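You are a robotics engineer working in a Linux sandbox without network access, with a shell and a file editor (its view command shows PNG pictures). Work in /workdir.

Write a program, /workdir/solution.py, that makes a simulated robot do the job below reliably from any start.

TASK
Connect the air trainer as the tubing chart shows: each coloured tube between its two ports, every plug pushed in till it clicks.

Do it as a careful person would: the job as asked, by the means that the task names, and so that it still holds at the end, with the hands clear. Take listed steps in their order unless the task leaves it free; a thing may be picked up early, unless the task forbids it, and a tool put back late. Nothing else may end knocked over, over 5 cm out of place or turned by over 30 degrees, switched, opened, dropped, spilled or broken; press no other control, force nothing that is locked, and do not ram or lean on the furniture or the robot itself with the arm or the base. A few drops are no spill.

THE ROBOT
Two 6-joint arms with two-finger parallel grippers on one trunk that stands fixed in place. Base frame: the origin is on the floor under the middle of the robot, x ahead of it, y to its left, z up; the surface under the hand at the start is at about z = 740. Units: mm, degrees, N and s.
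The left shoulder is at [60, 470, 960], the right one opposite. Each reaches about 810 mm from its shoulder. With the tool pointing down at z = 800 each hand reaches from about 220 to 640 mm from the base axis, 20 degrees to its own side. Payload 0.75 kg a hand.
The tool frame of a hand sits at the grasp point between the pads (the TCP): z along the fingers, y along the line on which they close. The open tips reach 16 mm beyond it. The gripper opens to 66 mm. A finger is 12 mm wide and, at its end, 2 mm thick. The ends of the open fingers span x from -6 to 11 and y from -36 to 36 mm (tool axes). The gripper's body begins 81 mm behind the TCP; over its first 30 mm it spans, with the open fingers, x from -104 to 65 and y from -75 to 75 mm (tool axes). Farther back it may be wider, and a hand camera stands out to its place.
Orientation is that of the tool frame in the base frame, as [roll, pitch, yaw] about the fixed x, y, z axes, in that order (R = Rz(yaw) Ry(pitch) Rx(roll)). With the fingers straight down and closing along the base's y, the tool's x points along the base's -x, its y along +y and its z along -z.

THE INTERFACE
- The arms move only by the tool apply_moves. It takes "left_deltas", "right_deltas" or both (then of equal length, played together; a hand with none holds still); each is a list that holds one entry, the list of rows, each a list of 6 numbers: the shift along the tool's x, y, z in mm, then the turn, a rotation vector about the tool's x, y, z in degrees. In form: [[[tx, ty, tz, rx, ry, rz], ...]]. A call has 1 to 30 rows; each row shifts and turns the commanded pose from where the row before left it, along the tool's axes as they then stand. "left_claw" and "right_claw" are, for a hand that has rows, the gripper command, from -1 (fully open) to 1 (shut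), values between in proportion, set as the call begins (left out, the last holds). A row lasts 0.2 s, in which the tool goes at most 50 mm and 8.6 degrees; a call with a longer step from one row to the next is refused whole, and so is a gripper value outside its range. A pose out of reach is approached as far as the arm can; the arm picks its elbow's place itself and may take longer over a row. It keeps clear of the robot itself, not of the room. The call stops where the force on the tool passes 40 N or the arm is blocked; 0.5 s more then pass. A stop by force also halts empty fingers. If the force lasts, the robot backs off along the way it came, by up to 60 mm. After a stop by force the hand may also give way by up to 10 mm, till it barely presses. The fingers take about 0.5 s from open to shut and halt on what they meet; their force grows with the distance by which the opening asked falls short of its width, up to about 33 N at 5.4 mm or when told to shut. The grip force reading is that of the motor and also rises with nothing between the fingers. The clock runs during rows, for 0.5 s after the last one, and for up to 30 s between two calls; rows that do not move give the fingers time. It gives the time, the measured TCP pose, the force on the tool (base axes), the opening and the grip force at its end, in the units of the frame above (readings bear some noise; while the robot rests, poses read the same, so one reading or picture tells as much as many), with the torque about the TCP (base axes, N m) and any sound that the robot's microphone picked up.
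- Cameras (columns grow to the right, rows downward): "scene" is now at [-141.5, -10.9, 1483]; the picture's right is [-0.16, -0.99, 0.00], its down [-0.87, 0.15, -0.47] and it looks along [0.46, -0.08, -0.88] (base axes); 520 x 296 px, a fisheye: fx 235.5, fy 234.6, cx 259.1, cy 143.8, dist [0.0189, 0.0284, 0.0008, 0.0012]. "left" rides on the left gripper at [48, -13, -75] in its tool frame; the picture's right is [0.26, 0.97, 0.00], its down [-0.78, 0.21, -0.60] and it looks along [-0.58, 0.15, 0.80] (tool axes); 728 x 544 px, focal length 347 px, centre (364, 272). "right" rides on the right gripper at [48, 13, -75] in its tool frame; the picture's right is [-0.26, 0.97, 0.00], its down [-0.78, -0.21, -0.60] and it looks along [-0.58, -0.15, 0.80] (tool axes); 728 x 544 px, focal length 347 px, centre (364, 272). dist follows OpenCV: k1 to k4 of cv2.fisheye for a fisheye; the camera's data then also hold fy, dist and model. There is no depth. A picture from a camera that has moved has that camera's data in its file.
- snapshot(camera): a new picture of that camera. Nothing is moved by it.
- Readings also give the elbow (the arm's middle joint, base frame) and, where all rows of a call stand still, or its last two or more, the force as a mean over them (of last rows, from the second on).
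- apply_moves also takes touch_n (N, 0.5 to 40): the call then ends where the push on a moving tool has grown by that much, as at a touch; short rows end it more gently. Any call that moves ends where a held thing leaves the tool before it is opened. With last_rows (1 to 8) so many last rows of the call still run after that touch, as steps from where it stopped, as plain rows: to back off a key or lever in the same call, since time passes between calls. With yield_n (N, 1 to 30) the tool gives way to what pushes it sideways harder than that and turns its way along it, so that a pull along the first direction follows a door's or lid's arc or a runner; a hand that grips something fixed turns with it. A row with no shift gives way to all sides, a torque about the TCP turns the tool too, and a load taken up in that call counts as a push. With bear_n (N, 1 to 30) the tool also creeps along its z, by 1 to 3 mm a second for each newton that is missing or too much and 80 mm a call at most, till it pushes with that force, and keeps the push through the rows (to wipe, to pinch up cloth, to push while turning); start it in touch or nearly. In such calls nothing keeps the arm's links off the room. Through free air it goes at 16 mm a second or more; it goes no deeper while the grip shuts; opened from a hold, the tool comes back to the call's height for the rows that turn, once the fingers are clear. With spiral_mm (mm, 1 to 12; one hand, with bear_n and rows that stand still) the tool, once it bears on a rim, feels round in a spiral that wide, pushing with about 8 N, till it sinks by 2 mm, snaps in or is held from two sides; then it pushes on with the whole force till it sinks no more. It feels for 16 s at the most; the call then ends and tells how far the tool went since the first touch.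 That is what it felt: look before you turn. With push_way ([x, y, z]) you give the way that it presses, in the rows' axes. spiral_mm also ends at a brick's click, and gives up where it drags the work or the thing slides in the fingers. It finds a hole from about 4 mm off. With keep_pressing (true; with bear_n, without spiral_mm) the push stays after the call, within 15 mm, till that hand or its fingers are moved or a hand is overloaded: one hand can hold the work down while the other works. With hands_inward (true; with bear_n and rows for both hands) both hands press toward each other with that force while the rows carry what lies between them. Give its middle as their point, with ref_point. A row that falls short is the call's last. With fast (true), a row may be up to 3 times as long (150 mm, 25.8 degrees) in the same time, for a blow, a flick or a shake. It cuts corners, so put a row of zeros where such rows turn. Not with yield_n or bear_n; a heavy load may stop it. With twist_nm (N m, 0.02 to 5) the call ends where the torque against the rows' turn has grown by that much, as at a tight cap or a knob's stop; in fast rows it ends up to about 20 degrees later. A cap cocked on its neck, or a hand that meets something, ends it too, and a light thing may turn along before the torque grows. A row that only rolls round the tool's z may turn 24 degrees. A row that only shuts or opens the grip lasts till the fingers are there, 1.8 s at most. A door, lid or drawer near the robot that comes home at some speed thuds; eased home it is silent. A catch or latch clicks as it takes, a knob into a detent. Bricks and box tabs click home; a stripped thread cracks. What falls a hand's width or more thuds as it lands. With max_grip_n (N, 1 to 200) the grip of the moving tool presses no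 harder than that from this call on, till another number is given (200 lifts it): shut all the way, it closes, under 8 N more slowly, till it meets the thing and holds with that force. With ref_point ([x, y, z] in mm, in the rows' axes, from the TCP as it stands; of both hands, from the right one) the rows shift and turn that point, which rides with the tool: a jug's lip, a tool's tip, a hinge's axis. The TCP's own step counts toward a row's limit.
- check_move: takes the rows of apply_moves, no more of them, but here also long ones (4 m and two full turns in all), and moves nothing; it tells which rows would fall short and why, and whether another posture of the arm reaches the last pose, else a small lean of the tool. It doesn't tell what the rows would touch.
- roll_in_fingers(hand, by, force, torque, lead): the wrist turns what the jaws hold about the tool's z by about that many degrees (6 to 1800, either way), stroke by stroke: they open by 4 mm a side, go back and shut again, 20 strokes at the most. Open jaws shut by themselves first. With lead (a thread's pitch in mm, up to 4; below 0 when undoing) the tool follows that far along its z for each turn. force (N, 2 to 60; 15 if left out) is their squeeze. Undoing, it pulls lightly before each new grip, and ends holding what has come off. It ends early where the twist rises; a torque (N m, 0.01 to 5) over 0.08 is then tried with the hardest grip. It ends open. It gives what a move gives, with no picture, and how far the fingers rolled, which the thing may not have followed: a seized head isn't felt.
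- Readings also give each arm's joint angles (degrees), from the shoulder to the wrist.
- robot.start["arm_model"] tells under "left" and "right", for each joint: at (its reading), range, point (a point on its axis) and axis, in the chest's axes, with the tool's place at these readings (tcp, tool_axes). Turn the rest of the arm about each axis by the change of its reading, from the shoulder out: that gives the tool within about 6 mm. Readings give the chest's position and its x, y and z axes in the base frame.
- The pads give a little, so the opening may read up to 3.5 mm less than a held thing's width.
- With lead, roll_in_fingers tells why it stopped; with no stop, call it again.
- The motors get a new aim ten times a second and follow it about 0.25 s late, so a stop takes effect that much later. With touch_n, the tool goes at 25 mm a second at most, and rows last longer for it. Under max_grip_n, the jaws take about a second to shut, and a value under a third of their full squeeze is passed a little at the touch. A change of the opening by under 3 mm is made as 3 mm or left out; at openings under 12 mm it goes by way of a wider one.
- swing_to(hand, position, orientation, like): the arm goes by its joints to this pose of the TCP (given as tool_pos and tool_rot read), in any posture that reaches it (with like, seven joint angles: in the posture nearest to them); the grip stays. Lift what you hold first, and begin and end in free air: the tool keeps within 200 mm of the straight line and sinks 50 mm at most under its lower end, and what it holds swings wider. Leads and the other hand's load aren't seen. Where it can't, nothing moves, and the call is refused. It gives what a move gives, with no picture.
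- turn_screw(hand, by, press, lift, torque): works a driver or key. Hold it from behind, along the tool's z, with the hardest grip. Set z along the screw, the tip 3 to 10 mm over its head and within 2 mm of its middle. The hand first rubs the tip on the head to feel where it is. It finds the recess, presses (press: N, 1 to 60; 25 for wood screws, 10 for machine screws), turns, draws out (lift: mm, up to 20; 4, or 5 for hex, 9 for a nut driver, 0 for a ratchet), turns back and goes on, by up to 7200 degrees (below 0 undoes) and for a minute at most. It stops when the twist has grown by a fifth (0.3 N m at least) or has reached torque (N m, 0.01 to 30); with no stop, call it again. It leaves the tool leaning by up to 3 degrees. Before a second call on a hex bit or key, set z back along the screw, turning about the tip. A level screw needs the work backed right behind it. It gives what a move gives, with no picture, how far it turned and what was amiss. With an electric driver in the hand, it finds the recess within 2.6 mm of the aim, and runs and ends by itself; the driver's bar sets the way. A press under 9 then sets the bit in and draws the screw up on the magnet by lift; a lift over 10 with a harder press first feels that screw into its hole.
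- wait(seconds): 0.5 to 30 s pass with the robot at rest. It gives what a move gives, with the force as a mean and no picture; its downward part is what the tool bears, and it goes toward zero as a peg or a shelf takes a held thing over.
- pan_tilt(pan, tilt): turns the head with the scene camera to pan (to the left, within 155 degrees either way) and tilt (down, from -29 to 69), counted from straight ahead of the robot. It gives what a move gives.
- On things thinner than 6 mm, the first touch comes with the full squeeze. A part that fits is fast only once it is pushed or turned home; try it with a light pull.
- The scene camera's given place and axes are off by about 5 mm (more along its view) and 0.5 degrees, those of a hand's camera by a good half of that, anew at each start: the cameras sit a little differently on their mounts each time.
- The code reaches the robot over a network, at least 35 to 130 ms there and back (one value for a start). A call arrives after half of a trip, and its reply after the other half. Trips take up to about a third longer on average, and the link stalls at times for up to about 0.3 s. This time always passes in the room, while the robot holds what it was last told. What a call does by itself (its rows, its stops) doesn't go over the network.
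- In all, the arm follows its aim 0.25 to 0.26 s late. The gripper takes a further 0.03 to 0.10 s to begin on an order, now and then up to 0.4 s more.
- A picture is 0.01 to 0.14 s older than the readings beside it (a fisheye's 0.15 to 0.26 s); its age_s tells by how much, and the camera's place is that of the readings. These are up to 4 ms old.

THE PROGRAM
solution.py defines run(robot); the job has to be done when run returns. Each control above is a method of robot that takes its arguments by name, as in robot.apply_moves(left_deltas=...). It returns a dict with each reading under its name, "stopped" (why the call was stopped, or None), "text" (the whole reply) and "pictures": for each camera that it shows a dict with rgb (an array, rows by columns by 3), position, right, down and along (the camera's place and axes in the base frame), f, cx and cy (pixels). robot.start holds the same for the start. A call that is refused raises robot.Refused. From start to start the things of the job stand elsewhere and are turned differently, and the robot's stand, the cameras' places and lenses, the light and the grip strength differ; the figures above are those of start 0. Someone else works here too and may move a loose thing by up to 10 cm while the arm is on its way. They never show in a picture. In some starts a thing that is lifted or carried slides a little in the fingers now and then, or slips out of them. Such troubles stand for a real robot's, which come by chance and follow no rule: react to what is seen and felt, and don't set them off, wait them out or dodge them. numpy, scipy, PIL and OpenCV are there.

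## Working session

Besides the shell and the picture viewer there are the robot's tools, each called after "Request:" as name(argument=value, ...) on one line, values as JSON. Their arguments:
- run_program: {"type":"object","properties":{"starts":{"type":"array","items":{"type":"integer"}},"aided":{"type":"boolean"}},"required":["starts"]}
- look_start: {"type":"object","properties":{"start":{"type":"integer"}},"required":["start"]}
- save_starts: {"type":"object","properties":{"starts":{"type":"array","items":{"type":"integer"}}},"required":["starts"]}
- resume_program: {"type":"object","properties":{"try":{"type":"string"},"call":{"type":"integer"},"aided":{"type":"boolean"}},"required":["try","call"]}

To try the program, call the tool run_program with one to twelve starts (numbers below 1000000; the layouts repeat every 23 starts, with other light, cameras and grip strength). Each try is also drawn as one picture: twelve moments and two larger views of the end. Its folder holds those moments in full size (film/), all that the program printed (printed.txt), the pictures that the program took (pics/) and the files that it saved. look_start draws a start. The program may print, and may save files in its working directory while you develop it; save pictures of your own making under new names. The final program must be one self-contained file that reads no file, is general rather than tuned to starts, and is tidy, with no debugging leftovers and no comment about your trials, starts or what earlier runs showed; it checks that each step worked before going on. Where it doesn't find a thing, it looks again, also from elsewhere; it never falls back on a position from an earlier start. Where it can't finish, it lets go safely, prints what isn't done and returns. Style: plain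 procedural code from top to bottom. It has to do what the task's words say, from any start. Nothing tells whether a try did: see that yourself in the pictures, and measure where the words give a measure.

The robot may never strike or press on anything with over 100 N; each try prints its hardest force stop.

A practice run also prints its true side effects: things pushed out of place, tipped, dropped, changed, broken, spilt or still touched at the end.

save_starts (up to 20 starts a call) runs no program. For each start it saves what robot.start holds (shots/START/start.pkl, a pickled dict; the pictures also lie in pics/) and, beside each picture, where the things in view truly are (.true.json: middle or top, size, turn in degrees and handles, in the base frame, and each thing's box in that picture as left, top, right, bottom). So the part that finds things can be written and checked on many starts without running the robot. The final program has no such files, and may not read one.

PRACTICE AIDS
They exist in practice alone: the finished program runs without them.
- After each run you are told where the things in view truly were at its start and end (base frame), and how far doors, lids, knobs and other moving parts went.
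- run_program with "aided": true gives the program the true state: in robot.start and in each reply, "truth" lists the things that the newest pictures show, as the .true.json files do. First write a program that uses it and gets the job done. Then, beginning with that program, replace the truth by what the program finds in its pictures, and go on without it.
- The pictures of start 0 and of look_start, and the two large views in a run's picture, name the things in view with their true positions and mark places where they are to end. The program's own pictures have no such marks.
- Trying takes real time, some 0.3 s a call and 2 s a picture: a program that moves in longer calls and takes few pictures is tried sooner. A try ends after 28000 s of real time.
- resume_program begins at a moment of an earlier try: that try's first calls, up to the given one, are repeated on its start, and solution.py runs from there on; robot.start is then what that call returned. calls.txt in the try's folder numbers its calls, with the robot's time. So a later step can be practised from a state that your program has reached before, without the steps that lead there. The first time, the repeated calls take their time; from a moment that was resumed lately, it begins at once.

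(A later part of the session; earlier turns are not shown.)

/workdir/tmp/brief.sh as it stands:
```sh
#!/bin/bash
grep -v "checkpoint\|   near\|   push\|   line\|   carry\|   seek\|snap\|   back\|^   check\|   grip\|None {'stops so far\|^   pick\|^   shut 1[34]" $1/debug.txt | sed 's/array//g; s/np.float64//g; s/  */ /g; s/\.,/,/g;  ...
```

Request:
run_program(starts=[23,24,25,26,27,28,29,30,31,32,33,34])

```text
start 23: the program ran to its end; ended at 574 s after 491 calls; force stops 0; side effects: none; picture: runs/033_start23/film.png
truly, at the start (base frame, mm): red link tube middle [329.0, 30.0, 743.0]; red tube plug middle [478.0, 41.0, 747.0], turned -116.0 degrees; red tube plug middle [412.0, -94.0, 747.0], turned -116.0 degrees; green link tube middle [380.0, 177.0, 743.0]; green tube plug middle [474.0, 191.0, 747.0], turned -103.0 degrees; green tube plug middle [459.0, 124.0, 747.0], turned -102.0 degrees; yellow link tube middle [259.0, -236.0, 745.0]; yellow tube plug middle [351.0, -213.0, 748.0], turned -97.0 degrees; yellow tube plug middle [344.0, -279.0, 748.0], turned -96.0 degrees; blue link tube middle [309.0, 319.0, 743.0]; blue tube plug middle [409.0, 313.0, 747.0], turned -113.0 degrees; blue tube plug middle [382.0, 251.0, 747.0], turned -113.0 degrees; orange link tube middle [326.0, -229.0, 743.0]; orange tube plug middle [405.0, -149.0, 747.0], turned -62.0 degrees; orange tube plug middle [436.0, -209.0, 747.0], turned -62.0 degrees; start valve button middle [567.0, 63.0, 830.0], slid to -0.0 (shut 0.0, open 5.0)
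truly, at the end (base frame, mm): red link tube middle [403.0, 67.0, 757.0]; red tube plug middle [509.0, 222.0, 780.0], turned -90.0 degrees; green link tube middle [422.0, 129.0, 766.0]; green tube plug middle [509.0, 168.0, 780.0], turned -91.0 degrees; green tube plug middle [509.0, 88.0, 780.0], turned -90.0 degrees; yellow link tube middle [422.0, -3.0, 776.0]; yellow tube plug middle [509.0, -41.0, 780.0], turned 90.0 degrees; yellow tube plug middle [509.0, 37.0, 780.0], turned 90.0 degrees; blue link tube middle [420.0, -193.0, 762.0]; blue tube plug middle [509.0, -247.0, 780.0], turned -90.0 degrees; orange link tube middle [412.0, -266.0, 761.0]; orange tube plug middle [509.0, -179.0, 780.0], turned -90.0 degrees; orange tube plug middle [509.0, -353.0, 780.0], turned -90.0 degrees
truly, parts that move: start valve button slides from 0 (shut) to 5 (open) mm: -0 at the start, -0 to -0 on the way, -0 at the end
FILLED 10  {'FAILED missed': 1, 'FAILED pinch': 1, '   shift': 3}

start 24: the program ran to its end; ended at 609 s after 508 calls; force stops 0; side effects: none; picture: runs/033_start24/film.png
truly, at the start (base frame, mm): red link tube middle [309.0, 86.0, 743.0]; red tube plug middle [423.0, 183.0, 747.0], turned -80.0 degrees; red tube plug middle [450.0, 35.0, 747.0], turned -80.0 degrees; green link tube middle [362.0, 308.0, 745.0]; green tube plug middle [451.0, 337.0, 747.0], turned -94.0 degrees; green tube plug middle [450.0, 268.0, 747.0], turned -93.0 degrees; yellow link tube middle [295.0, -225.0, 743.0]; yellow tube plug middle [373.0, -172.0, 747.0], turned -77.0 degrees; yellow tube plug middle [389.0, -238.0, 747.0], turned -77.0 degrees; blue link tube middle [370.0, 386.0, 744.0]; blue tube plug middle [448.0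, 455.0, 747.0], turned -64.0 degrees; blue tube plug middle [463.0, 392.0, 748.0], turned -65.0 degrees; orange link tube middle [287.0, -1.0, 744.0]; orange tube plug middle [382.0, 59.0, 747.0], turned -76.0 degrees; orange tube plug middle [399.0, -7.0, 747.0], turned -75.0 degrees
truly, at the end (base frame, mm): red link tube middle [402.0, 217.0, 757.0]; red tube plug middle [509.0, 63.0, 780.0], turned -90.0 degrees; green link tube middle [422.0, 279.0, 767.0]; green tube plug middle [509.0, 318.0, 780.0], turned -90.0 degrees; green tube plug middle [509.0, 238.0, 780.0], turned -90.0 degrees; yellow link tube middle [424.0, 150.0, 762.0]; yellow tube plug middle [509.0, 187.0, 780.0], turned -91.0 degrees; yellow tube plug middle [509.0, 109.0, 780.0], turned -90.0 degrees; blue link tube middle [419.0, -39.0, 773.0]; blue tube plug middle [509.0, -97.0, 780.0], turned 90.0 degrees; blue tube plug middle [509.0, 17.0, 780.0], turned 90.0 degrees; orange link tube middle [420.0, -104.0, 780.0]; orange tube plug middle [509.0, -203.0, 780.0], turned -90.0 degrees; orange tube plug middle [509.0, -29.0, 780.0], turned 90.0 degrees
truly, parts that move: start valve button slides from 0 (shut) to 5 (open) mm: -0 at the start, -0 to -0 on the way, -0 at the end
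FILLED 10  {'   shift': 3}

start 25: the program ran to its end; ended at 554 s after 472 calls; force stops 0; side effects: none; picture: runs/033_start25/film.png
truly, at the start (base frame, mm): red link tube middle [332.0, 32.0, 743.0]; red tube plug middle [479.0, 58.0, 747.0], turned -110.0 degrees; red tube plug middle [428.0, -83.0, 747.0], turned -110.0 degrees; green link tube middle [363.0, 146.0, 743.0]; green tube plug middle [452.0, 178.0, 747.0], turned -91.0 degrees; green tube plug middle [451.0, 110.0, 747.0], turned -91.0 degrees; yellow link tube middle [322.0, -275.0, 743.0]; yellow tube plug middle [416.0, -265.0, 747.0], turned -105.0 degrees; yellow tube plug middle [399.0, -331.0, 747.0], turned -105.0 degrees; blue link tube middle [288.0, 344.0, 743.0]; blue tube plug middle [385.0, 369.0, 747.0], turned -96.0 degrees; blue tube plug middle [378.0, 301.0, 747.0], turned -96.0 degrees; orange link tube middle [290.0, -182.0, 743.0]; orange tube plug middle [392.0, -134.0, 747.0], turned -82.0 degrees; orange tube plug middle [401.0, -202.0, 747.0], turned -82.0 degrees; start valve button middle [567.0, 113.0, 830.0], slid to -0.0 (shut 0.0, open 5.0)
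truly, at the end (base frame, mm): red link tube middle [403.0, 117.0, 757.0]; red tube plug middle [509.0, 272.0, 780.0], turned -90.0 degrees; green link tube middle [422.0, 178.0, 765.0]; green tube plug middle [509.0, 218.0, 780.0], turned -90.0 degrees; green tube plug middle [509.0, 138.0, 780.0], turned -90.0 degrees; yellow link tube middle [423.0, 49.0, 766.0]; yellow tube plug middle [509.0, 87.0, 780.0], turned -90.0 degrees; yellow tube plug middle [510.0, 9.0, 780.0], turned -90.0 degrees; blue link tube middle [433.0, -135.0, 763.0]; blue tube plug middle [509.0, -197.0, 780.0], turned -90.0 degrees; orange link tube middle [439.0, -227.0, 767.0]; orange tube plug middle [509.0, -303.0, 780.0], turned -90.0 degrees
truly, parts that move: start valve button slides from 0 (shut) to 5 (open) mm: -0 at the start, -0 to -0 on the way, -0 at the end
FILLED 10  {'   shift': 2, 'SIDESTEP': 1}

start 26: the program ran to its end; ended at 602 s after 505 calls; force stops 0; side effects: none; picture: runs/033_start26/film.png
truly, at the start (base frame, mm): red link tube middle [374.0, -135.0, 743.0]; red tube plug middle [449.0, -6.0, 747.0], turned -60.0 degrees; red tube plug middle [523.0, -136.0, 747.0], turned -60.0 degrees; green link tube middle [372.0, 172.0, 743.0]; green tube plug middle [466.0, 184.0, 747.0], turned -104.0 degrees; green tube plug middle [450.0, 117.0, 747.0], turned -104.0 degrees; yellow link tube middle [307.0, -350.0, 743.0]; yellow tube plug middle [383.0, -293.0, 747.0], turned -74.0 degrees; yellow tube plug middle [401.0, -358.0, 747.0], turned -74.0 degrees; blue link tube middle [274.0, 235.0, 743.0]; blue tube plug middle [358.0, 289.0, 747.0], turned -77.0 degrees; blue tube plug middle [373.0, 223.0, 747.0], turned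 -77.0 degrees; orange link tube middle [414.0, -296.0, 743.0]; orange tube plug middle [509.0, -237.0, 747.0], turned -76.0 degrees; orange tube plug middle [526.0, -303.0, 747.0], turned -76.0 degrees; start valve button middle [617.0, 63.0, 830.0], slid to -0.0 (shut 0.0, open 5.0)
truly, at the end (base frame, mm): red link tube middle [452.0, 67.0, 757.0]; red tube plug middle [559.0, 222.0, 780.0], turned -90.0 degrees; green link tube middle [472.0, 128.0, 767.0]; green tube plug middle [559.0, 168.0, 780.0], turned -90.0 degrees; green tube plug middle [559.0, 88.0, 780.0], turned -90.0 degrees; yellow link tube middle [471.0, -2.0, 776.0]; yellow tube plug middle [559.0, 37.0, 780.0], turned -90.0 degrees; yellow tube plug middle [559.0, -41.0, 780.0], turned -90.0 degrees; blue link tube middle [470.0, -195.0, 765.0]; orange link tube middle [462.0, -266.0, 761.0]; orange tube plug middle [559.0, -179.0, 780.0], turned -90.0 degrees
truly, parts that move: start valve button slides from 0 (shut) to 5 (open) mm: -0 at the start, -0 to -0 on the way, -0 at the end
FILLED 10  {'FAILED pinch': 1, '   shift': 3}

start 27: the program ran to its end; ended at 774 s after 662 calls; force stops 4, the hardest at 42 N; side effects: none; picture: runs/033_start27/film.png
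truly, at the start (base frame, mm): red link tube middle [329.0, 142.0, 744.0]; red tube plug middle [479.0, 153.0, 747.0], turned -117.0 degrees; red tube plug middle [411.0, 18.0, 747.0], turned -114.0 degrees; green link tube middle [307.0, 94.0, 745.0]; green tube plug middle [378.0, 164.0, 747.0], turned -63.0 degrees; green tube plug middle [399.0, 92.0, 748.0], turned -68.0 degrees; yellow link tube middle [366.0, -252.0, 743.0]; yellow tube plug middle [460.0, -235.0, 747.0], turned -100.0 degrees; yellow tube plug middle [447.0, -302.0, 747.0], turned -100.0 degrees; blue link tube middle [335.0, 433.0, 743.0]; blue tube plug middle [433.0, 452.0, 747.0], turned -99.0 degrees; blue tube plug middle [422.0, 385.0, 747.0], turned -99.0 degrees; orange link tube middle [299.0, -169.0, 743.0]; orange tube plug middle [382.0, -94.0, 747.0], turned -65.0 degrees; orange tube plug middle [410.0, -155.0, 747.0], turned -65.0 degrees; start valve button middle [567.0, 163.0, 830.0], slid to -0.0 (shut 0.0, open 5.0)
truly, at the end (base frame, mm): red link tube middle [449.0, 203.0, 783.0]; red tube plug middle [509.0, 322.0, 780.0], turned -90.0 degrees; red tube plug middle [509.0, 13.0, 780.0], turned -91.0 degrees; green link tube middle [463.0, 255.0, 777.0]; green tube plug middle [507.0, 268.0, 780.0], turned -90.0 degrees; green tube plug middle [509.0, 188.0, 780.0], turned -90.0 degrees; yellow link tube middle [424.0, 100.0, 762.0]; yellow tube plug middle [509.0, 137.0, 780.0], turned -91.0 degrees; yellow tube plug middle [509.0, 59.0, 780.0], turned -90.0 degrees; blue link tube middle [426.0, -95.0, 775.0]; blue tube plug middle [509.0, -147.0, 780.0], turned -91.0 degrees; blue tube plug middle [509.0, -33.0, 780.0], turned -90.0 degrees; orange link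 tube middle [412.0, -166.0, 760.0]; orange tube plug middle [509.0, -79.0, 780.0], turned -89.0 degrees; orange tube plug middle [509.0, -253.0, 780.0], turned -90.0 degrees
truly, parts that move: start valve button slides from 0 (shut) to 5 (open) mm: -0 at the start, -0 to -0 on the way, -0 at the end
FILLED 10  {'FAILED stuck': 2, 'FAILED missed': 1, 'FAILED shift': 1, '   shift': 5, 'SNAG': 1, 'Broke': 1, 'back 0': 1}

start 28: the program ran to its end; ended at 584 s after 477 calls; force stops 0; side effects: none; picture: runs/033_start28/film.png
truly, at the start (base frame, mm): red link tube middle [282.0, 11.0, 743.0]; red tube plug middle [414.0, 83.0, 747.0], turned -92.0 degrees; red tube plug middle [409.0, -74.0, 747.0], turned -92.0 degrees; green link tube middle [304.0, 224.0, 743.0]; green tube plug middle [399.0, 219.0, 747.0], turned -114.0 degrees; green tube plug middle [371.0, 156.0, 747.0], turned -114.0 degrees; yellow link tube middle [350.0, -259.0, 743.0]; yellow tube plug middle [435.0, -216.0, 747.0], turned -84.0 degrees; yellow tube plug middle [442.0, -284.0, 747.0], turned -84.0 degrees; blue link tube middle [381.0, 400.0, 743.0]; blue tube plug middle [478.0, 425.0, 747.0], turned -96.0 degrees; blue tube plug middle [471.0, 357.0, 747.0], turned -96.0 degrees; orange link tube middle [370.0, -79.0, 744.0]; orange tube plug middle [470.0, -32.0, 747.0], turned -84.0 degrees; orange tube plug middle [482.0, -98.0, 747.0], turned -83.0 degrees; start valve button middle [567.0, 213.0, 830.0], slid to -0.0 (shut 0.0, open 5.0)
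truly, at the end (base frame, mm): red link tube middle [402.0, 217.0, 757.0]; red tube plug middle [509.0, 63.0, 780.0], turned -90.0 degrees; green link tube middle [422.0, 278.0, 767.0]; green tube plug middle [509.0, 318.0, 780.0], turned -90.0 degrees; green tube plug middle [509.0, 238.0, 780.0], turned -90.0 degrees; yellow link tube middle [422.0, 147.0, 770.0]; yellow tube plug middle [509.0, 187.0, 780.0], turned -90.0 degrees; yellow tube plug middle [509.0, 109.0, 780.0], turned -90.0 degrees; blue link tube middle [419.0, -42.0, 764.0]; blue tube plug middle [509.0, 17.0, 780.0], turned -90.0 degrees; blue tube plug middle [509.0, -97.0, 780.0], turned -90.0 degrees; orange link tube middle [412.0, -115.0, 761.0]; orange tube plug middle [509.0, -29.0, 780.0], turned -90.0 degrees; orange tube plug middle [509.0, -203.0, 780.0], turned -90.0 degrees
truly, parts that move: start valve button slides from 0 (shut) to 5 (open) mm: -0 at the start, -0 to -0 on the way, -0 at the end
FILLED 10  {'   shift': 2}

start 29: the program ran to its end; ended at 541 s after 462 calls; force stops 0; side effects: none; picture: runs/033_start29/film.png
truly, at the start (base frame, mm): red link tube middle [297.0, -66.0, 744.0]; red tube plug middle [381.0, 58.0, 748.0], turned -62.0 degrees; red tube plug middle [446.0, -73.0, 747.0], turned -66.0 degrees; green link tube middle [362.0, 51.0, 743.0]; green tube plug middle [424.0, 123.0, 747.0], turned -62.0 degrees; green tube plug middle [457.0, 63.0, 747.0], turned -62.0 degrees; yellow link tube middle [370.0, -334.0, 743.0]; yellow tube plug middle [461.0, -361.0, 747.0], turned -127.0 degrees; blue link tube middle [382.0, 180.0, 743.0]; blue tube plug middle [437.0, 263.0, 747.0], turned -54.0 degrees; blue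 tube plug middle [477.0, 208.0, 747.0], turned -54.0 degrees; orange link tube middle [329.0, -142.0, 744.0]; orange tube plug middle [442.0, -138.0, 748.0], turned -104.0 degrees; orange tube plug middle [421.0, -202.0, 747.0], turned -105.0 degrees; start valve button middle [567.0, 63.0, 830.0], slid to -0.0 (shut 0.0, open 5.0)
truly, at the end (base frame, mm): red link tube middle [402.0, 67.0, 757.0]; red tube plug middle [509.0, 222.0, 780.0], turned -90.0 degrees; green link tube middle [423.0, 129.0, 762.0]; green tube plug middle [509.0, 168.0, 780.0], turned -90.0 degrees; green tube plug middle [509.0, 88.0, 780.0], turned -90.0 degrees; yellow link tube middle [422.0, -1.0, 770.0]; yellow tube plug middle [509.0, 37.0, 780.0], turned -91.0 degrees; yellow tube plug middle [509.0, -41.0, 780.0], turned -90.0 degrees; blue link tube middle [419.0, -192.0, 766.0]; blue tube plug middle [509.0, -247.0, 780.0], turned -90.0 degrees; orange link tube middle [412.0, -266.0, 760.0]; orange tube plug middle [509.0, -179.0, 780.0], turned -90.0 degrees; orange tube plug middle [509.0, -353.0, 780.0], turned -90.0 degrees
truly, parts that move: start valve button slides from 0 (shut) to 5 (open) mm: -0 at the start, -0 to -0 on the way, -0 at the end
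FILLED 10  {'   shift': 2}

start 30: the program ran to its end; ended at 721 s after 586 calls; force stops 0; side effects: none; picture: runs/033_start30/film.png
truly, at the start (base frame, mm): red link tube middle [312.0, 153.0, 743.0]; red tube plug middle [461.0, 143.0, 747.0], turned -124.0 degrees; red tube plug middle [377.0, 19.0, 747.0], turned -124.0 degrees; green link tube middle [367.0, 269.0, 743.0]; green tube plug middle [459.0, 255.0, 747.0], turned -122.0 degrees; green tube plug middle [424.0, 197.0, 747.0], turned -122.0 degrees; yellow link tube middle [297.0, -110.0, 745.0]; yellow tube plug middle [395.0, -129.0, 747.0], turned -118.0 degrees; yellow tube plug middle [352.0, -182.0, 747.0], turned -119.0 degrees; blue link tube middle [247.0, 368.0, 743.0]; blue tube plug middle [346.0, 383.0, 747.0], turned -102.0 degrees; blue tube plug middle [332.0, 316.0, 747.0], turned -102.0 degrees; orange link tube middle [355.0, -97.0, 743.0]; orange tube plug middle [463.0, -130.0, 747.0], turned -124.0 degrees; orange tube plug middle [424.0, -183.0, 747.0], turned -122.0 degrees; start valve button middle [567.0, 163.0, 830.0], slid to -0.0 (shut 0.0, open 5.0)
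truly, at the end (base frame, mm): red link tube middle [403.0, 167.0, 757.0]; red tube plug middle [509.0, 322.0, 780.0], turned -90.0 degrees; red tube plug middle [509.0, 13.0, 780.0], turned -90.0 degrees; green link tube middle [425.0, 227.0, 767.0]; green tube plug middle [509.0, 268.0, 780.0], turned -90.0 degrees; green tube plug middle [509.0, 188.0, 780.0], turned -90.0 degrees; yellow link tube middle [423.0, 98.0, 766.0]; yellow tube plug middle [509.0, 137.0, 780.0], turned -90.0 degrees; yellow tube plug middle [509.0, 59.0, 780.0], turned -90.0 degrees; blue link tube middle [423.0, -98.0, 768.0]; blue tube plug middle [510.0, -33.0, 780.0], turned -90.0 degrees; blue tube plug middle [509.0, -147.0, 780.0], turned 89.0 degrees; orange link tube middle [412.0, -166.0, 761.0]; orange tube plug middle [509.0, -79.0, 780.0], turned -90.0 degrees; orange tube plug middle [509.0, -253.0, 780.0], turned -90.0 degrees
truly, parts that move: start valve button slides from 0 (shut) to 5 (open) mm: -0 at the start, -0 to -0 on the way, -0 at the end
FILLED 10  {'   shift': 8, 'Broke': 6, 'back 0': 1}

start 31: the program ran to its end; ended at 565 s after 472 calls; force stops 0; side effects: none; picture: runs/033_start31/film.png
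truly, at the start (base frame, mm): red link tube middle [325.0, 167.0, 743.0]; red tube plug middle [449.0, 251.0, 747.0], turned -86.0 degrees; red tube plug middle [459.0, 101.0, 747.0], turned -86.0 degrees; green link tube middle [276.0, 241.0, 744.0]; green tube plug middle [326.0, 321.0, 747.0], turned -53.0 degrees; green tube plug middle [367.0, 267.0, 747.0], turned -53.0 degrees; yellow link tube middle [386.0, -185.0, 743.0]; yellow tube plug middle [472.0, -146.0, 747.0], turned -86.0 degrees; yellow tube plug middle [476.0, -214.0, 747.0], turned -86.0 degrees; blue link tube middle [411.0, 586.0, 743.0]; blue tube plug middle [505.0, 554.0, 747.0], turned -129.0 degrees; blue tube plug middle [463.0, 501.0, 747.0], turned -129.0 degrees; orange link tube middle [305.0, 5.0, 743.0]; orange tube plug middle [415.0, 27.0, 747.0], turned -96.0 degrees; orange tube plug middle [408.0, -40.0, 747.0], turned -96.0 degrees; start valve button middle [567.0, 263.0, 830.0], slid to -0.0 (shut 0.0, open 5.0)
truly, at the end (base frame, mm): red link tube middle [403.0, 269.0, 756.0]; red tube plug middle [509.0, 113.0, 780.0], turned -90.0 degrees; green link tube middle [423.0, 332.0, 766.0]; green tube plug middle [509.0, 368.0, 780.0], turned -90.0 degrees; green tube plug middle [509.0, 288.0, 780.0], turned -90.0 degrees; yellow link tube middle [421.0, 199.0, 778.0]; yellow tube plug middle [509.0, 237.0, 780.0], turned -90.0 degrees; yellow tube plug middle [509.0, 159.0, 780.0], turned -90.0 degrees; blue link tube middle [420.0, 10.0, 764.0]; blue tube plug middle [509.0, 67.0, 780.0], turned -90.0 degrees; blue tube plug middle [509.0, -47.0, 780.0], turned -89.0 degrees; orange link tube middle [412.0, -66.0, 760.0]; orange tube plug middle [509.0, 21.0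, 780.0], turned -90.0 degrees; orange tube plug middle [509.0, -153.0, 780.0], turned -90.0 degrees
truly, parts that move: start valve button slides from 0 (shut) to 5 (open) mm: -0 at the start, -0 to -0 on the way, -0 at the end
FILLED 10  {'   shift': 2}

start 32: the program ran to its end; ended at 572 s after 491 calls; force stops 1, the hardest at 40 N; side effects: none; picture: runs/033_start32/film.png
truly, at the start (base frame, mm): red link tube middle [325.0, 43.0, 743.0]; red tube plug middle [422.0, 158.0, 747.0], turned -70.0 degrees; red tube plug middle [473.0, 16.0, 747.0], turned -70.0 degrees; green link tube middle [297.0, 282.0, 743.0]; green tube plug middle [391.0, 292.0, 747.0], turned -105.0 degrees; green tube plug middle [374.0, 226.0, 747.0], turned -105.0 degrees; yellow link tube middle [358.0, -189.0, 743.0]; yellow tube plug middle [446.0, -155.0, 748.0], turned -90.0 degrees; yellow tube plug middle [447.0, -223.0, 747.0], turned -90.0 degrees; blue link tube middle [425.0, 402.0, 743.0]; blue tube plug middle [506.0, 460.0, 747.0], turned -74.0 degrees; blue tube plug middle [525.0, 395.0, 747.0], turned -74.0 degrees; orange link tube middle [413.0, -135.0, 743.0]; orange tube plug middle [487.0, -107.0, 747.0], turned -57.0 degrees; orange tube plug middle [524.0, -164.0, 747.0], turned -57.0 degrees; start valve button middle [617.0, 213.0, 830.0], slid to -0.0 (shut 0.0, open 5.0)
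truly, at the end (base frame, mm): red link tube middle [453.0, 217.0, 757.0]; red tube plug middle [559.0, 372.0, 780.0], turned -90.0 degrees; red tube plug middle [559.0, 63.0, 780.0], turned -91.0 degrees; green link tube middle [472.0, 278.0, 767.0]; green tube plug middle [559.0, 318.0, 780.0], turned -90.0 degrees; green tube plug middle [559.0, 238.0, 780.0], turned -90.0 degrees; yellow link tube middle [472.0, 149.0, 769.0]; yellow tube plug middle [559.0, 187.0, 780.0], turned -90.0 degrees; yellow tube plug middle [559.0, 109.0, 780.0], turned -90.0 degrees; blue link tube middle [468.0, -39.0, 768.0]; blue tube plug middle [559.0, 17.0, 780.0], turned -90.0 degrees; blue tube plug middle [559.0, -97.0, 780.0], turned -90.0 degrees; orange link tube middle [477.0, -93.0, 762.0]; orange tube plug middle [559.0, -29.0, 780.0], turned -90.0 degrees; orange tube plug middle [559.0, -203.0, 780.0], turned -90.0 degrees; start valve button middle [617.0, 213.0, 830.0], slid to -0.0 (shut 0.0, open 5.0)
truly, parts that move: start valve button slides from 0 (shut) to 5 (open) mm: -0 at the start, -0 to -0 on the way, -0 at the end
FILLED 10  {'   shift': 2, 'back 0': 1}

start 33: the program ran to its end; ended at 559 s after 480 calls; force stops 0; side effects: none; picture: runs/033_start33/film.png
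truly, at the start (base frame, mm): red link tube middle [319.0, -60.0, 743.0]; red tube plug middle [423.0, 48.0, 747.0], turned -74.0 degrees; red tube plug middle [464.0, -96.0, 747.0], turned -74.0 degrees; green link tube middle [274.0, 126.0, 743.0]; green tube plug middle [369.0, 123.0, 747.0], turned -113.0 degrees; green tube plug middle [342.0, 60.0, 747.0], turned -113.0 degrees; yellow link tube middle [351.0, -302.0, 743.0]; yellow tube plug middle [435.0, -258.0, 747.0], turned -83.0 degrees; blue link tube middle [344.0, 357.0, 743.0]; blue tube plug middle [443.0, 363.0, 747.0], turned -106.0 degrees; blue tube plug middle [424.0, 298.0, 747.0], turned -106.0 degrees; orange link tube middle [280.0, -113.0, 744.0]; orange tube plug middle [390.0, -91.0, 747.0], turned -95.0 degrees; orange tube plug middle [382.0, -158.0, 747.0], turned -97.0 degrees; start valve button middle [567.0, 113.0, 830.0], slid to -0.0 (shut 0.0, open 5.0)
truly, at the end (base frame, mm): red link tube middle [403.0, 116.0, 755.0]; red tube plug middle [509.0, 272.0, 780.0], turned -90.0 degrees; green link tube middle [422.0, 178.0, 767.0]; green tube plug middle [509.0, 218.0, 780.0], turned -90.0 degrees; green tube plug middle [509.0, 138.0, 780.0], turned -90.0 degrees; yellow link tube middle [424.0, 48.0, 763.0]; yellow tube plug middle [509.0, 87.0, 780.0], turned -90.0 degrees; yellow tube plug middle [509.0, 9.0, 780.0], turned -91.0 degrees; blue link tube middle [420.0, -140.0, 764.0]; blue tube plug middle [509.0, -197.0, 780.0], turned -90.0 degrees; orange link tube middle [412.0, -216.0, 761.0]; orange tube plug middle [509.0, -303.0, 780.0], turned -90.0 degrees; start valve button middle [567.0, 113.0, 830.0], slid to -0.0 (shut 0.0, open 5.0)
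truly, parts that move: start valve button slides from 0 (shut) to 5 (open) mm: -0 at the start, -0 to -0 on the way, -0 at the end
FILLED 10  {'   shift': 2}

start 34: the program ran to its end; ended at 612 s after 496 calls; force stops 1, the hardest at 40 N; side effects: none; picture: runs/033_start34/film.png
truly, at the start (base frame, mm): red link tube middle [299.0, 29.0, 743.0]; red tube plug middle [383.0, 153.0, 747.0], turned -64.0 degrees; red tube plug middle [448.0, 17.0, 747.0], turned -64.0 degrees; green link tube middle [333.0, 252.0, 743.0]; green tube plug middle [416.0, 297.0, 747.0], turned -83.0 degrees; green tube plug middle [425.0, 230.0, 747.0], turned -83.0 degrees; yellow link tube middle [311.0, -236.0, 743.0]; yellow tube plug middle [405.0, -248.0, 747.0], turned -118.0 degrees; yellow tube plug middle [373.0, -308.0, 747.0], turned -118.0 degrees; blue link tube middle [310.0, 412.0, 743.0]; blue tube plug middle [410.0, 407.0, 747.0], turned -113.0 degrees; blue tube plug middle [384.0, 344.0, 747.0], turned -113.0 degrees; orange link tube middle [363.0, -130.0, 743.0]; orange tube plug middle [446.0, -55.0, 747.0], turned -65.0 degrees; orange tube plug middle [474.0, -117.0, 747.0], turned -65.0 degrees; start valve button middle [567.0, 163.0, 830.0], slid to -0.0 (shut 0.0, open 5.0)
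truly, at the end (base frame, mm): red link tube middle [403.0, 167.0, 757.0]; red tube plug middle [509.0, 322.0, 780.0], turned -90.0 degrees; red tube plug middle [509.0, 13.0, 780.0], turned -91.0 degrees; green link tube middle [422.0, 228.0, 767.0]; green tube plug middle [509.0, 268.0, 780.0], turned -90.0 degrees; green tube plug middle [509.0, 188.0, 780.0], turned -90.0 degrees; yellow link tube middle [422.0, 100.0, 768.0]; yellow tube plug middle [509.0, 137.0, 780.0], turned -90.0 degrees; yellow tube plug middle [509.0, 59.0, 780.0], turned -90.0 degrees; blue link tube middle [431.0, -91.0, 769.0]; blue tube plug middle [509.0, -147.0, 780.0], turned -90.0 degrees; blue tube plug middle [509.0, -33.0, 780.0], turned -90.0 degrees; orange link tube middle [413.0, -166.0, 759.0]; orange tube plug middle [509.0, -79.0, 780.0], turned -89.0 degrees; orange tube plug middle [509.0, -253.0, 780.0], turned -90.0 degrees
truly, parts that move: start valve button slides from 0 (shut) to 5 (open) mm: -0 at the start, -0 to -0 on the way, -0 at the end
FILLED 10  {'   shift': 2, 'back 0': 1}
```

```bash
cd /workdir && for s in 27 30; do echo == $s; tmp/brief.sh runs/033_start$s; done
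```

```text
== 27
trainer [516.3 164.5 780.3] 0.3406571180661077
green call 45 [[372, 163, 746], 28, 1, [394, 91, 750], 23, 2] [False, 0.2, 1, 'left', 21]
green call 90 [[423, 100, 745], -54, 2] [False, 0.5, 2, 'left', 21]
orange call 131 [[ 406, -156, 750], 26, 9, [378, -95, 753], 25, 7] [False, 0.9, 9, 'right', 21]
orange call 171 [[381, -95, 753], 57, 7] [False, 0.5, 7, 'right', 21]
red call 208 [[479, 154, 749], -92, 0, [391, 80, 748], -90, 5] [False, 20.6, 5, 'left', 21]
red call 242 [[502, 135, 746], -81, 0] []
 traced 40 plans 1
 shift left near 88 [469.3 237.2 743.2] 313 92 cost 2.8 to [431.2 283.2 740.2]
 aside [-0, -0, 0], 5.0
 shut 2.4 miss [ 0.4 -1.3 1.2 -0.1 -0.2 -0.3]
red call 271 [[429, 264, 754], 41, 0] [False, 0.5, 0, 'left', 21]
 haul [430.5 321.7 810.6] lag 7.7 [ 5.7 -6.9 -4.2]
 FAILED missed
 [call 324] sed its limit at 40 N the readings are from after the stop 
 [call 325] sed its limit at 40 N the readings are from after the stop 
Broke off a step: the left hand was stopped on its way
 [call 326] sed its limit at 40 N the readings are from after the stop 
red call 328 [[459, 252, 748], -4, 0] [False, 1.0, 0, 'left', 13]
 FAILED stuck
red call 344 [[473, 237, 748], -28, 0] [False, 4.0, 0, 'left', 13]
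 [call 352] sed its limit at 42 N the readings are from after the stop 
 shut 0.0 miss [-5. -6.7 8. -0.7 -1.2 0.3]
 FAILED stuck
red call 357 [[486, 236, 750], -27, 0] [False, 5.3, 0, 'left', 21]
 traced 22 plans 2
 shift left near 64 [407. 258.8 743.2] 6 39 cost 0.1 to [431.5 323.1 740.2]
 aside [ 0.2, -2. , 0. ], 33.0
 shut 2.4 miss [ 0.3 -0.7 0.4 0.1 0.1 -0. ]
 haul [426.7 302.4 880.8] lag 9.6 [ 1.5 -4.5 -7.3]
 haul [433.7 325.3 913.7] lag 29.7 [ 4.7 -15.4 -15.7]
 SNAG
 FAILED shift
red call 381 [[488, 314, 747], -4, 0] [False, 6.1, 0, 'left', 21]
yellow call 417 [[ 457, -233, 752], -10, 3, [ 445, -300, 749], -10, 4] [False, 27.6, 4, 'right', 28]
 traced 47 plans 4
 shift right whole 136 [ 313.7 -237.6 743.2] 75 15 cost 0.1 to [431.5 98.9 740.2]
 aside [ 0, -0, 0], 1.0
 shut 2.8 miss [ 1.1 1. 0.5 -0.1 0. 0.3]
yellow call 450 [[395, 111, 749], 36, 4, [390, 166, 749], 17, 3] [False, 0.0, 4, 'left', 21]
yellow call 482 [[399, 162, 751], 51, 3] [False, 0.0, 3, 'left', 21]
blue call 516 [[415, 386, 751], -9, 8, [425, 453, 749], -9, 6] [False, 32.5, 6, 'left', 13]
 traced 47 plans 4
 shift left whole 136 [272.6 428.7 743.2] 284 -14 cost 1.6 to [431.4 -28.9 740.2]
 aside [ 0.5, 0.1, -0. ], 1.0
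 shut 3.1 miss [-0.1 -0.6 0.7 -0.3 0. -0.2]
blue call 554 [[399, -96, 747], -20, 6, [ 304, -134, 747], -109, 8] [False, 0.5, 6, 'right', 21]
blue call 587 [[ 338, -115, 747], -133, 8] []
 traced 47 plans 3
 shift right near 64 [390.6 -47.9 743.2] 57 78 cost 0.1 to [ 446.3 -146. 740.2]
 aside [-0.4, 0.3, 0. ], 3.0
 shut 2.8 miss [-1.5 -0.9 0.5 -0.5 0.3 0.3]
blue call 612 [[ 423, -123, 750], -34, 8] [False, 0.0, 8, 'right', 21]
All five tubes are connected.
== 30
trainer [517. 161.7 779.9] -0.2261117041752701
green call 41 [[457, 255, 746], -32, 1, [421, 197, 746], -32, 2] [False, 1.0, 1, 'left', 13]
green call 74 [[426, 192, 748], -36, 2] [False, 1.0, 2, 'left', 13]
orange call 109 [[ 420, -184, 748], -33, 9, [ 460, -130, 748], -35, 7] [False, 0.1, 9, 'right', 21]
orange call 141 [[ 463, -129, 748], -6, 7] [False, 0.0, 7, 'right', 21]
red call 180 [[458, 143, 748], -35, 0, [373, 18, 747], -35, 5] [False, 0.7, 0, 'left', 21]
red call 220 [[373, 20, 747], -50, 5] [False, 0.6, 5, 'left', 21]
yellow call 255 [[ 414, -147, 751], -77, 3, [ 361, -179, 748], -69, 4] [False, 25.5, 4, 'right', 28]
 traced 47 plans 6
 shift left whole 136 [337.1 -32.9 743.1] -161 71 cost 1.1 to [447.7 95.6 740.1]
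 aside [-0.2, 0.5, -0. ], 3.0
 shut 2.4 miss [-0.6 0.3 0.4 0.2 0.1 -0.1]
yellow call 284 [[418, 62, 751], 1, 4, [410, 145, 750], 5, 3] [False, 0.0, 4, 'left', 21]
yellow call 316 [[414, 155, 756], 33, 3] [False, 0.0, 3, 'left', 21]
blue call 353 [[316, 307, 751], -20, 8, [343, 382, 748], -12, 6] []
 traced 47 plans 4
 shift left whole 112 [194. 356.7 743. ] 318 -48 cost 7.9 to [432.8 -32.4 740. ]
Broke off a step: the left hand was stopped on its way
blue call 365 [[317, 307, 751], -20, 8, [343, 382, 748], -12, 6] [False, 38.1, 6, 'left', 13]
 traced 47 plans 4
 shift left whole 120 [189.1 361.4 743. ] 307 -37 cost 9.9 to [432.8 -32.5 740. ]
Broke off a step: the left hand was stopped on its way
blue call 377 [[316, 307, 751], -20, 8, [343, 382, 748], -12, 6] []
 traced 47 plans 4
 shift left whole 160 [193.2 399.7 743. ] 47 43 cost 8.7 to [432.8 -32.5 740. ]
Broke off a step: the left hand was stopped on its way
blue call 389 [[317, 307, 751], -20, 8, [344, 382, 749], -13, 6] [False, 38.0, 6, 'left', 13]
 traced 47 plans 4
 shift left whole 112 [195.1 356.4 742.9] 315 -45 cost 11.9 to [432.7 -32.5 739.9]
Broke off a step: the left hand was stopped on its way
blue call 401 [[316, 307, 751], -20, 8, [343, 381, 749], -12, 6] [False, 38.1, 6, 'left', 13]
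 traced 47 plans 4
 traced 47 plans 8
 traced 27 plans 10
 traced 47 plans 14
 shift left whole 152 [188.3 392.8 742.9] 61 29 cost 12.5 to [432.7 -32.5 739.9]
Broke off a step: the left hand was stopped on its way
blue call 419 [[317, 307, 751], -20, 8, [343, 382, 748], -13, 6] [False, 38.1, 6, 'left', 13]
 traced 47 plans 4
 traced 47 plans 8
 traced 47 plans 12
 traced 47 plans 16
 shift left whole 160 [195.6 401.4 742.9] 45 45 cost 12.5 to [432.7 -32.5 739.9]
Broke off a step: the left hand was stopped on its way
blue call 437 [[316, 307, 750], -20, 8, [343, 382, 748], -12, 6] []
 traced 47 plans 4
 traced 47 plans 8
 traced 27 plans 10
 traced 47 plans 14
 shift left near 64 [237.1 335.4 742.9] 337 -22 cost 12.7 to [ 432.7 -149.5 739.9]
 aside [-0.2, -0.5, 0. ], -3.0
 shut 2.9 miss [-1.3 -1.6 -0.6 -0.3 0.3 -0.1]
 haul [408.5 -76.7 915.4] lag 8.8 [ 1.2 -0.8 1.9]
 haul [ 430.7 -140.8 916.2] lag 7.7 [-3.2 5.7 -0.5]
blue call 476 [[ 368, -147, 752], -86, 8, [397, 5, 748], 64, 6] [False, 0.2, 8, 'right', 21]
blue call 543 [[406, -30, 747], 70, 6] [False, 0.5, 6, 'right', 21]
All five tubes are connected.
```

```bash
cd /workdir && for s in 32 34; do echo == $s; grep -n "back 0" -B22 -A14 runs/033_start$s/debug.txt | cut -c1-170; done
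```

```text
== 32
32-   push 22.0 [0. 0.] [10.7  1.2  1.3] [-31.2   4.5   0. ] [0.1 0.2 0. ] 0
33-   push 22.0 [1.5 0. ] [11.3  1.2  0.7] [-34.5   5.6   1.4] [-0.  -0.4 -0.1] 0
34-  [call 114]  snap
35-   push 22.0 [-1.5  0. ] [17.4  1.3  1.8] [-24.1  -1.6   0.4] [0.  0.2 0.4] 1
36-checkpoint c117 at call 117
37-orange call 121 [(array([ 486., -101.,  750.]), 34, 7), (array([ 523., -158.,  750.]), 34, 9)] [(False, np.float64(3.2), 7, 'right', 21)]
38-   pick right [ 485.5 -102.5  749.9] 33 change [-0.7 -1.2  0.3  0.   0.  -0.5] match 1.00
39-   shut 13.9 miss [-0.9 -1.1 -0.5 -0.2  0.3 -0.1]
40-   grip [ 1.9  0.   0.5 -0.1  1.4  0.7]
41-   line -38 True grip change [-0.3  0.1 -0.3 -0.3 -0.6  0.3] tip [-37.9  -0.3  -3.8]
42-   line -24 True grip change [-0.4  0.   0.1  0.5  1.  -0.3] tip [-24.1  -0.5  -5.5]
43-   near -2.5 [-2.6  0.8  0. ] [-5.8 -4.5  1.5]
44-   near 2.5 [ 0.6  1.2 -0.1] [-8.1 -6.7  3.4]
45-   seek 2.0 [3.  1.6 0.3] [-0.5  4.7 -2.5]
46-   push 10.0 [0. 0.] [3.3 2.  0.5] [-11.9  -1.3  -4.4] [ 0.4 -0.5 -0.1] 0
47-   push 11.0 [0. 0.] [3.8 1.9 0.6] [-15.2  -3.9  -3.8] [ 0.2 -0.4  0.2] 0
48-   push 11.0 [1.5 0. ] [7.2 1.4 2.3] [-14.8  -4.2  -3.7] [ 0.1 -0.4  0. ] 0
49-   push 15.0 [1.5 0. ] [8.1 2.3 2.1] [-26.5 -10.1   0.7] [-0.  -0.1  0.1] 0
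50-   push 19.0 [1.5 0. ] [8.6 2.7 2. ] [-27.4  -8.7   0.3] [-0.2 -0.   0.3] 0
51-   push 22.0 [3. 0.] [10.3  3.3  1.1] [-31.9 -12.1   0.8] [-0.  -0.7  0.5] 0
52-  [call 150] sed its limit at 40 N (the readings are from after the stop) 
53-   push 22.0 [3. 0.] [11.6  1.   0.9] [-3.5 -3.9  3.7] [-0.3 -0.6  0.6] 0
54:   back 0 [11.3  0.7  1. ] [4.6 3.6 2.8]
55-   back 3 [11.2  0.4  1.1] [6.2 1.7 1.8]
56-   back 5 [11.3  0.2  1.1] [9.8 2.5 0.9]
57-   back 7 [11.6 -0.2  1. ] [13.1  2.5  0.8]
58-   back 9 [11.  -0.2  0.9] [10.2  1.1  0.1]
59-   back 12 [ 7.  -0.1  0.4] [12.2  0.7  3.2]
60-   back 15 [-55.1  45.4 -14.9] [ 3.   2.3 -0.2]
61-   line -38 True grip change [-0.3  0.1  0.5  0.5 -4.5 -0.9] tip [-40.4   0.5  -5.9]
62-   line -24 True grip change [ 0.7 -0.3 -0.8  0.4 -2.3 -0.1] tip [-24.1  -0.9  -4. ]
63-   near -2.5 [-3.6  1.1 -0.2] [-7.3 -5.5  0.6]
64-   near 2.5 [ 1.3  1.1 -0.3] [-6.1 -7.1  0.9]
65-   seek 2.0 [4.4 1.1 0.3] [ 1.   5.3 -1.9]
66-   push 10.0 [0. 0.] [7.6 1.1 1.7] [-12.8  -2.6  -4.4] [ 0.4 -0.5  0.2] 0
67-   push 14.0 [0. 0.] [10.2  1.6  1.9] [-23.1  -7.7  -2.8] [-0.1 -0.4  0.4] 0
68-  [call 172]  snap
== 34
80-   near 2.5 [ 0.6 -0.4 -0.9] [-8.7  1.8  4.6]
81-   seek 2.0 [ 4.6 -0.3  0.7] [-4.3 -0.7 -3.7]
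82-   push 10.0 [0. 0.] [ 7.4 -0.4  1. ] [-9.6  1.7 -5.3] [-0.2 -0.1 -0.5] 0
83-   push 14.0 [0. 0.] [ 9.9 -0.3  0.7] [-17.5   3.2  -4.1] [-0.3  0.  -0.2] 0
84-  [call 212]  snap
85-   push 18.0 [0. 0.] [14.3 -0.5  1. ] [-17.4   1.4  -8. ] [-0.3 -0.1 -0.5] 1
86-checkpoint c215 at call 215
87-red call 218 [(array([443.,  20., 747.]), -36, 5)] [(False, np.float64(0.6), 5, 'left', 21)]
88-   pick left [442.4  20.5 747.5] -36 change [-0.8  0.1  1.   0.   0.  -0.4] match 0.99
89-   shut 13.8 miss [ 1.1  1.3 -0.9  0.2  0.1  0.1]
90-   grip [-0.2 -0.4  0.5  0.3  0.6 -0.5]
91-   line -38 True grip change [-0.3 -0.1  0.1  0.1 -0.4 -0. ] tip [-37.6   1.1  -3.8]
92-   line -24 True grip change [-0.8 -0.2  0.7  0.8  2.2  0.5] tip [-24.3   1.8  -3.7]
93-   near -2.5 [-2.6 -0.4 -0.4] [-5.3  6.   1.3]
94-   near 2.5 [ 0.1 -0.8 -0.5] [-8.1  5.8  2.6]
95-   seek 2.0 [5.8 0.1 0.2] [-2.6 -3.6 -0.9]
96-   push 10.0 [0. 0.] [7.3 0.3 0.2] [-12.1   2.3  -3.3] [ 0.2  0.1 -0.3] 0
97-   push 14.0 [0. 0.] [7.9 0.4 0.2] [-18.9   4.8  -0.2] [-0.1  0.1 -0.4] 0
98-   push 18.0 [0. 0.] [9.2 0.3 0.2] [-20.5   5.   -2.7] [ 0.   0.3 -0.1] 0
99-   push 22.0 [0. 0.] [9.9 0.2 0.4] [-33.7  17.6  -0.7] [ 0.   0.2 -0.1] 0
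100-  [call 244] sed its limit at 40 N (the readings are from after the stop) 
101-   push 22.0 [0. 0.] [ 9.8 -0.2  0.4] [1.9 0.2 2.2] [ 0.2  0.2 -0. ] 0
102:   back 0 [ 9.7 -0.1  0.6] [ 6.2 -5.1  3. ]
103-   back 3 [ 9.6 -0.2  0.6] [10.4 -5.3  1.6]
104-   back 5 [ 9.2 -0.2  0.5] [ 8.  -2.6 -1.4]
105-   back 7 [ 9.2 -0.3  0.6] [11.4 -2.8  1.1]
106-   back 9 [ 9.  -0.3  0.6] [11.2 -2.5  0.3]
107-   back 12 [ 8.9 -0.4  0.6] [20.6 -6.4 -0.5]
108-   back 15 [ 8.3 -0.6  0.5] [18.6 -3.   2.1]
109-   back 18 [-57.2 -37.3 -13.3] [-1.9  2.7  0.6]
110-   line -38 False grip change [ 0.9  0.1 -0.5 -1.3 -5.7  0.7] tip [-37.5   2.8  -4.8]
111-   line -24 True grip change [-0.1 -0.   0.  -0.3  0.4  0.1] tip [-22.3   3.1  -6. ]
112-   near -2.5 [-1.7  0.3 -0.5] [-5.3  6.8  1.1]
113-   near 2.5 [ 0.4 -0.7 -0.4] [-6.8  6.7  1.2]
114-   seek 2.0 [4.3 0.4 0.3] [-6.   0.  -1.6]
115-   push 10.0 [0. 0.] [7.3 0.6 0.6] [-10.3   0.4  -4.8] [-0.4 -0.7 -0.2] 0
116-   push 14.0 [0. 0.] [9.3 0.8 0.6] [-18.1   4.3  -5.1] [-0.1 -0.5 -0.1] 0
```

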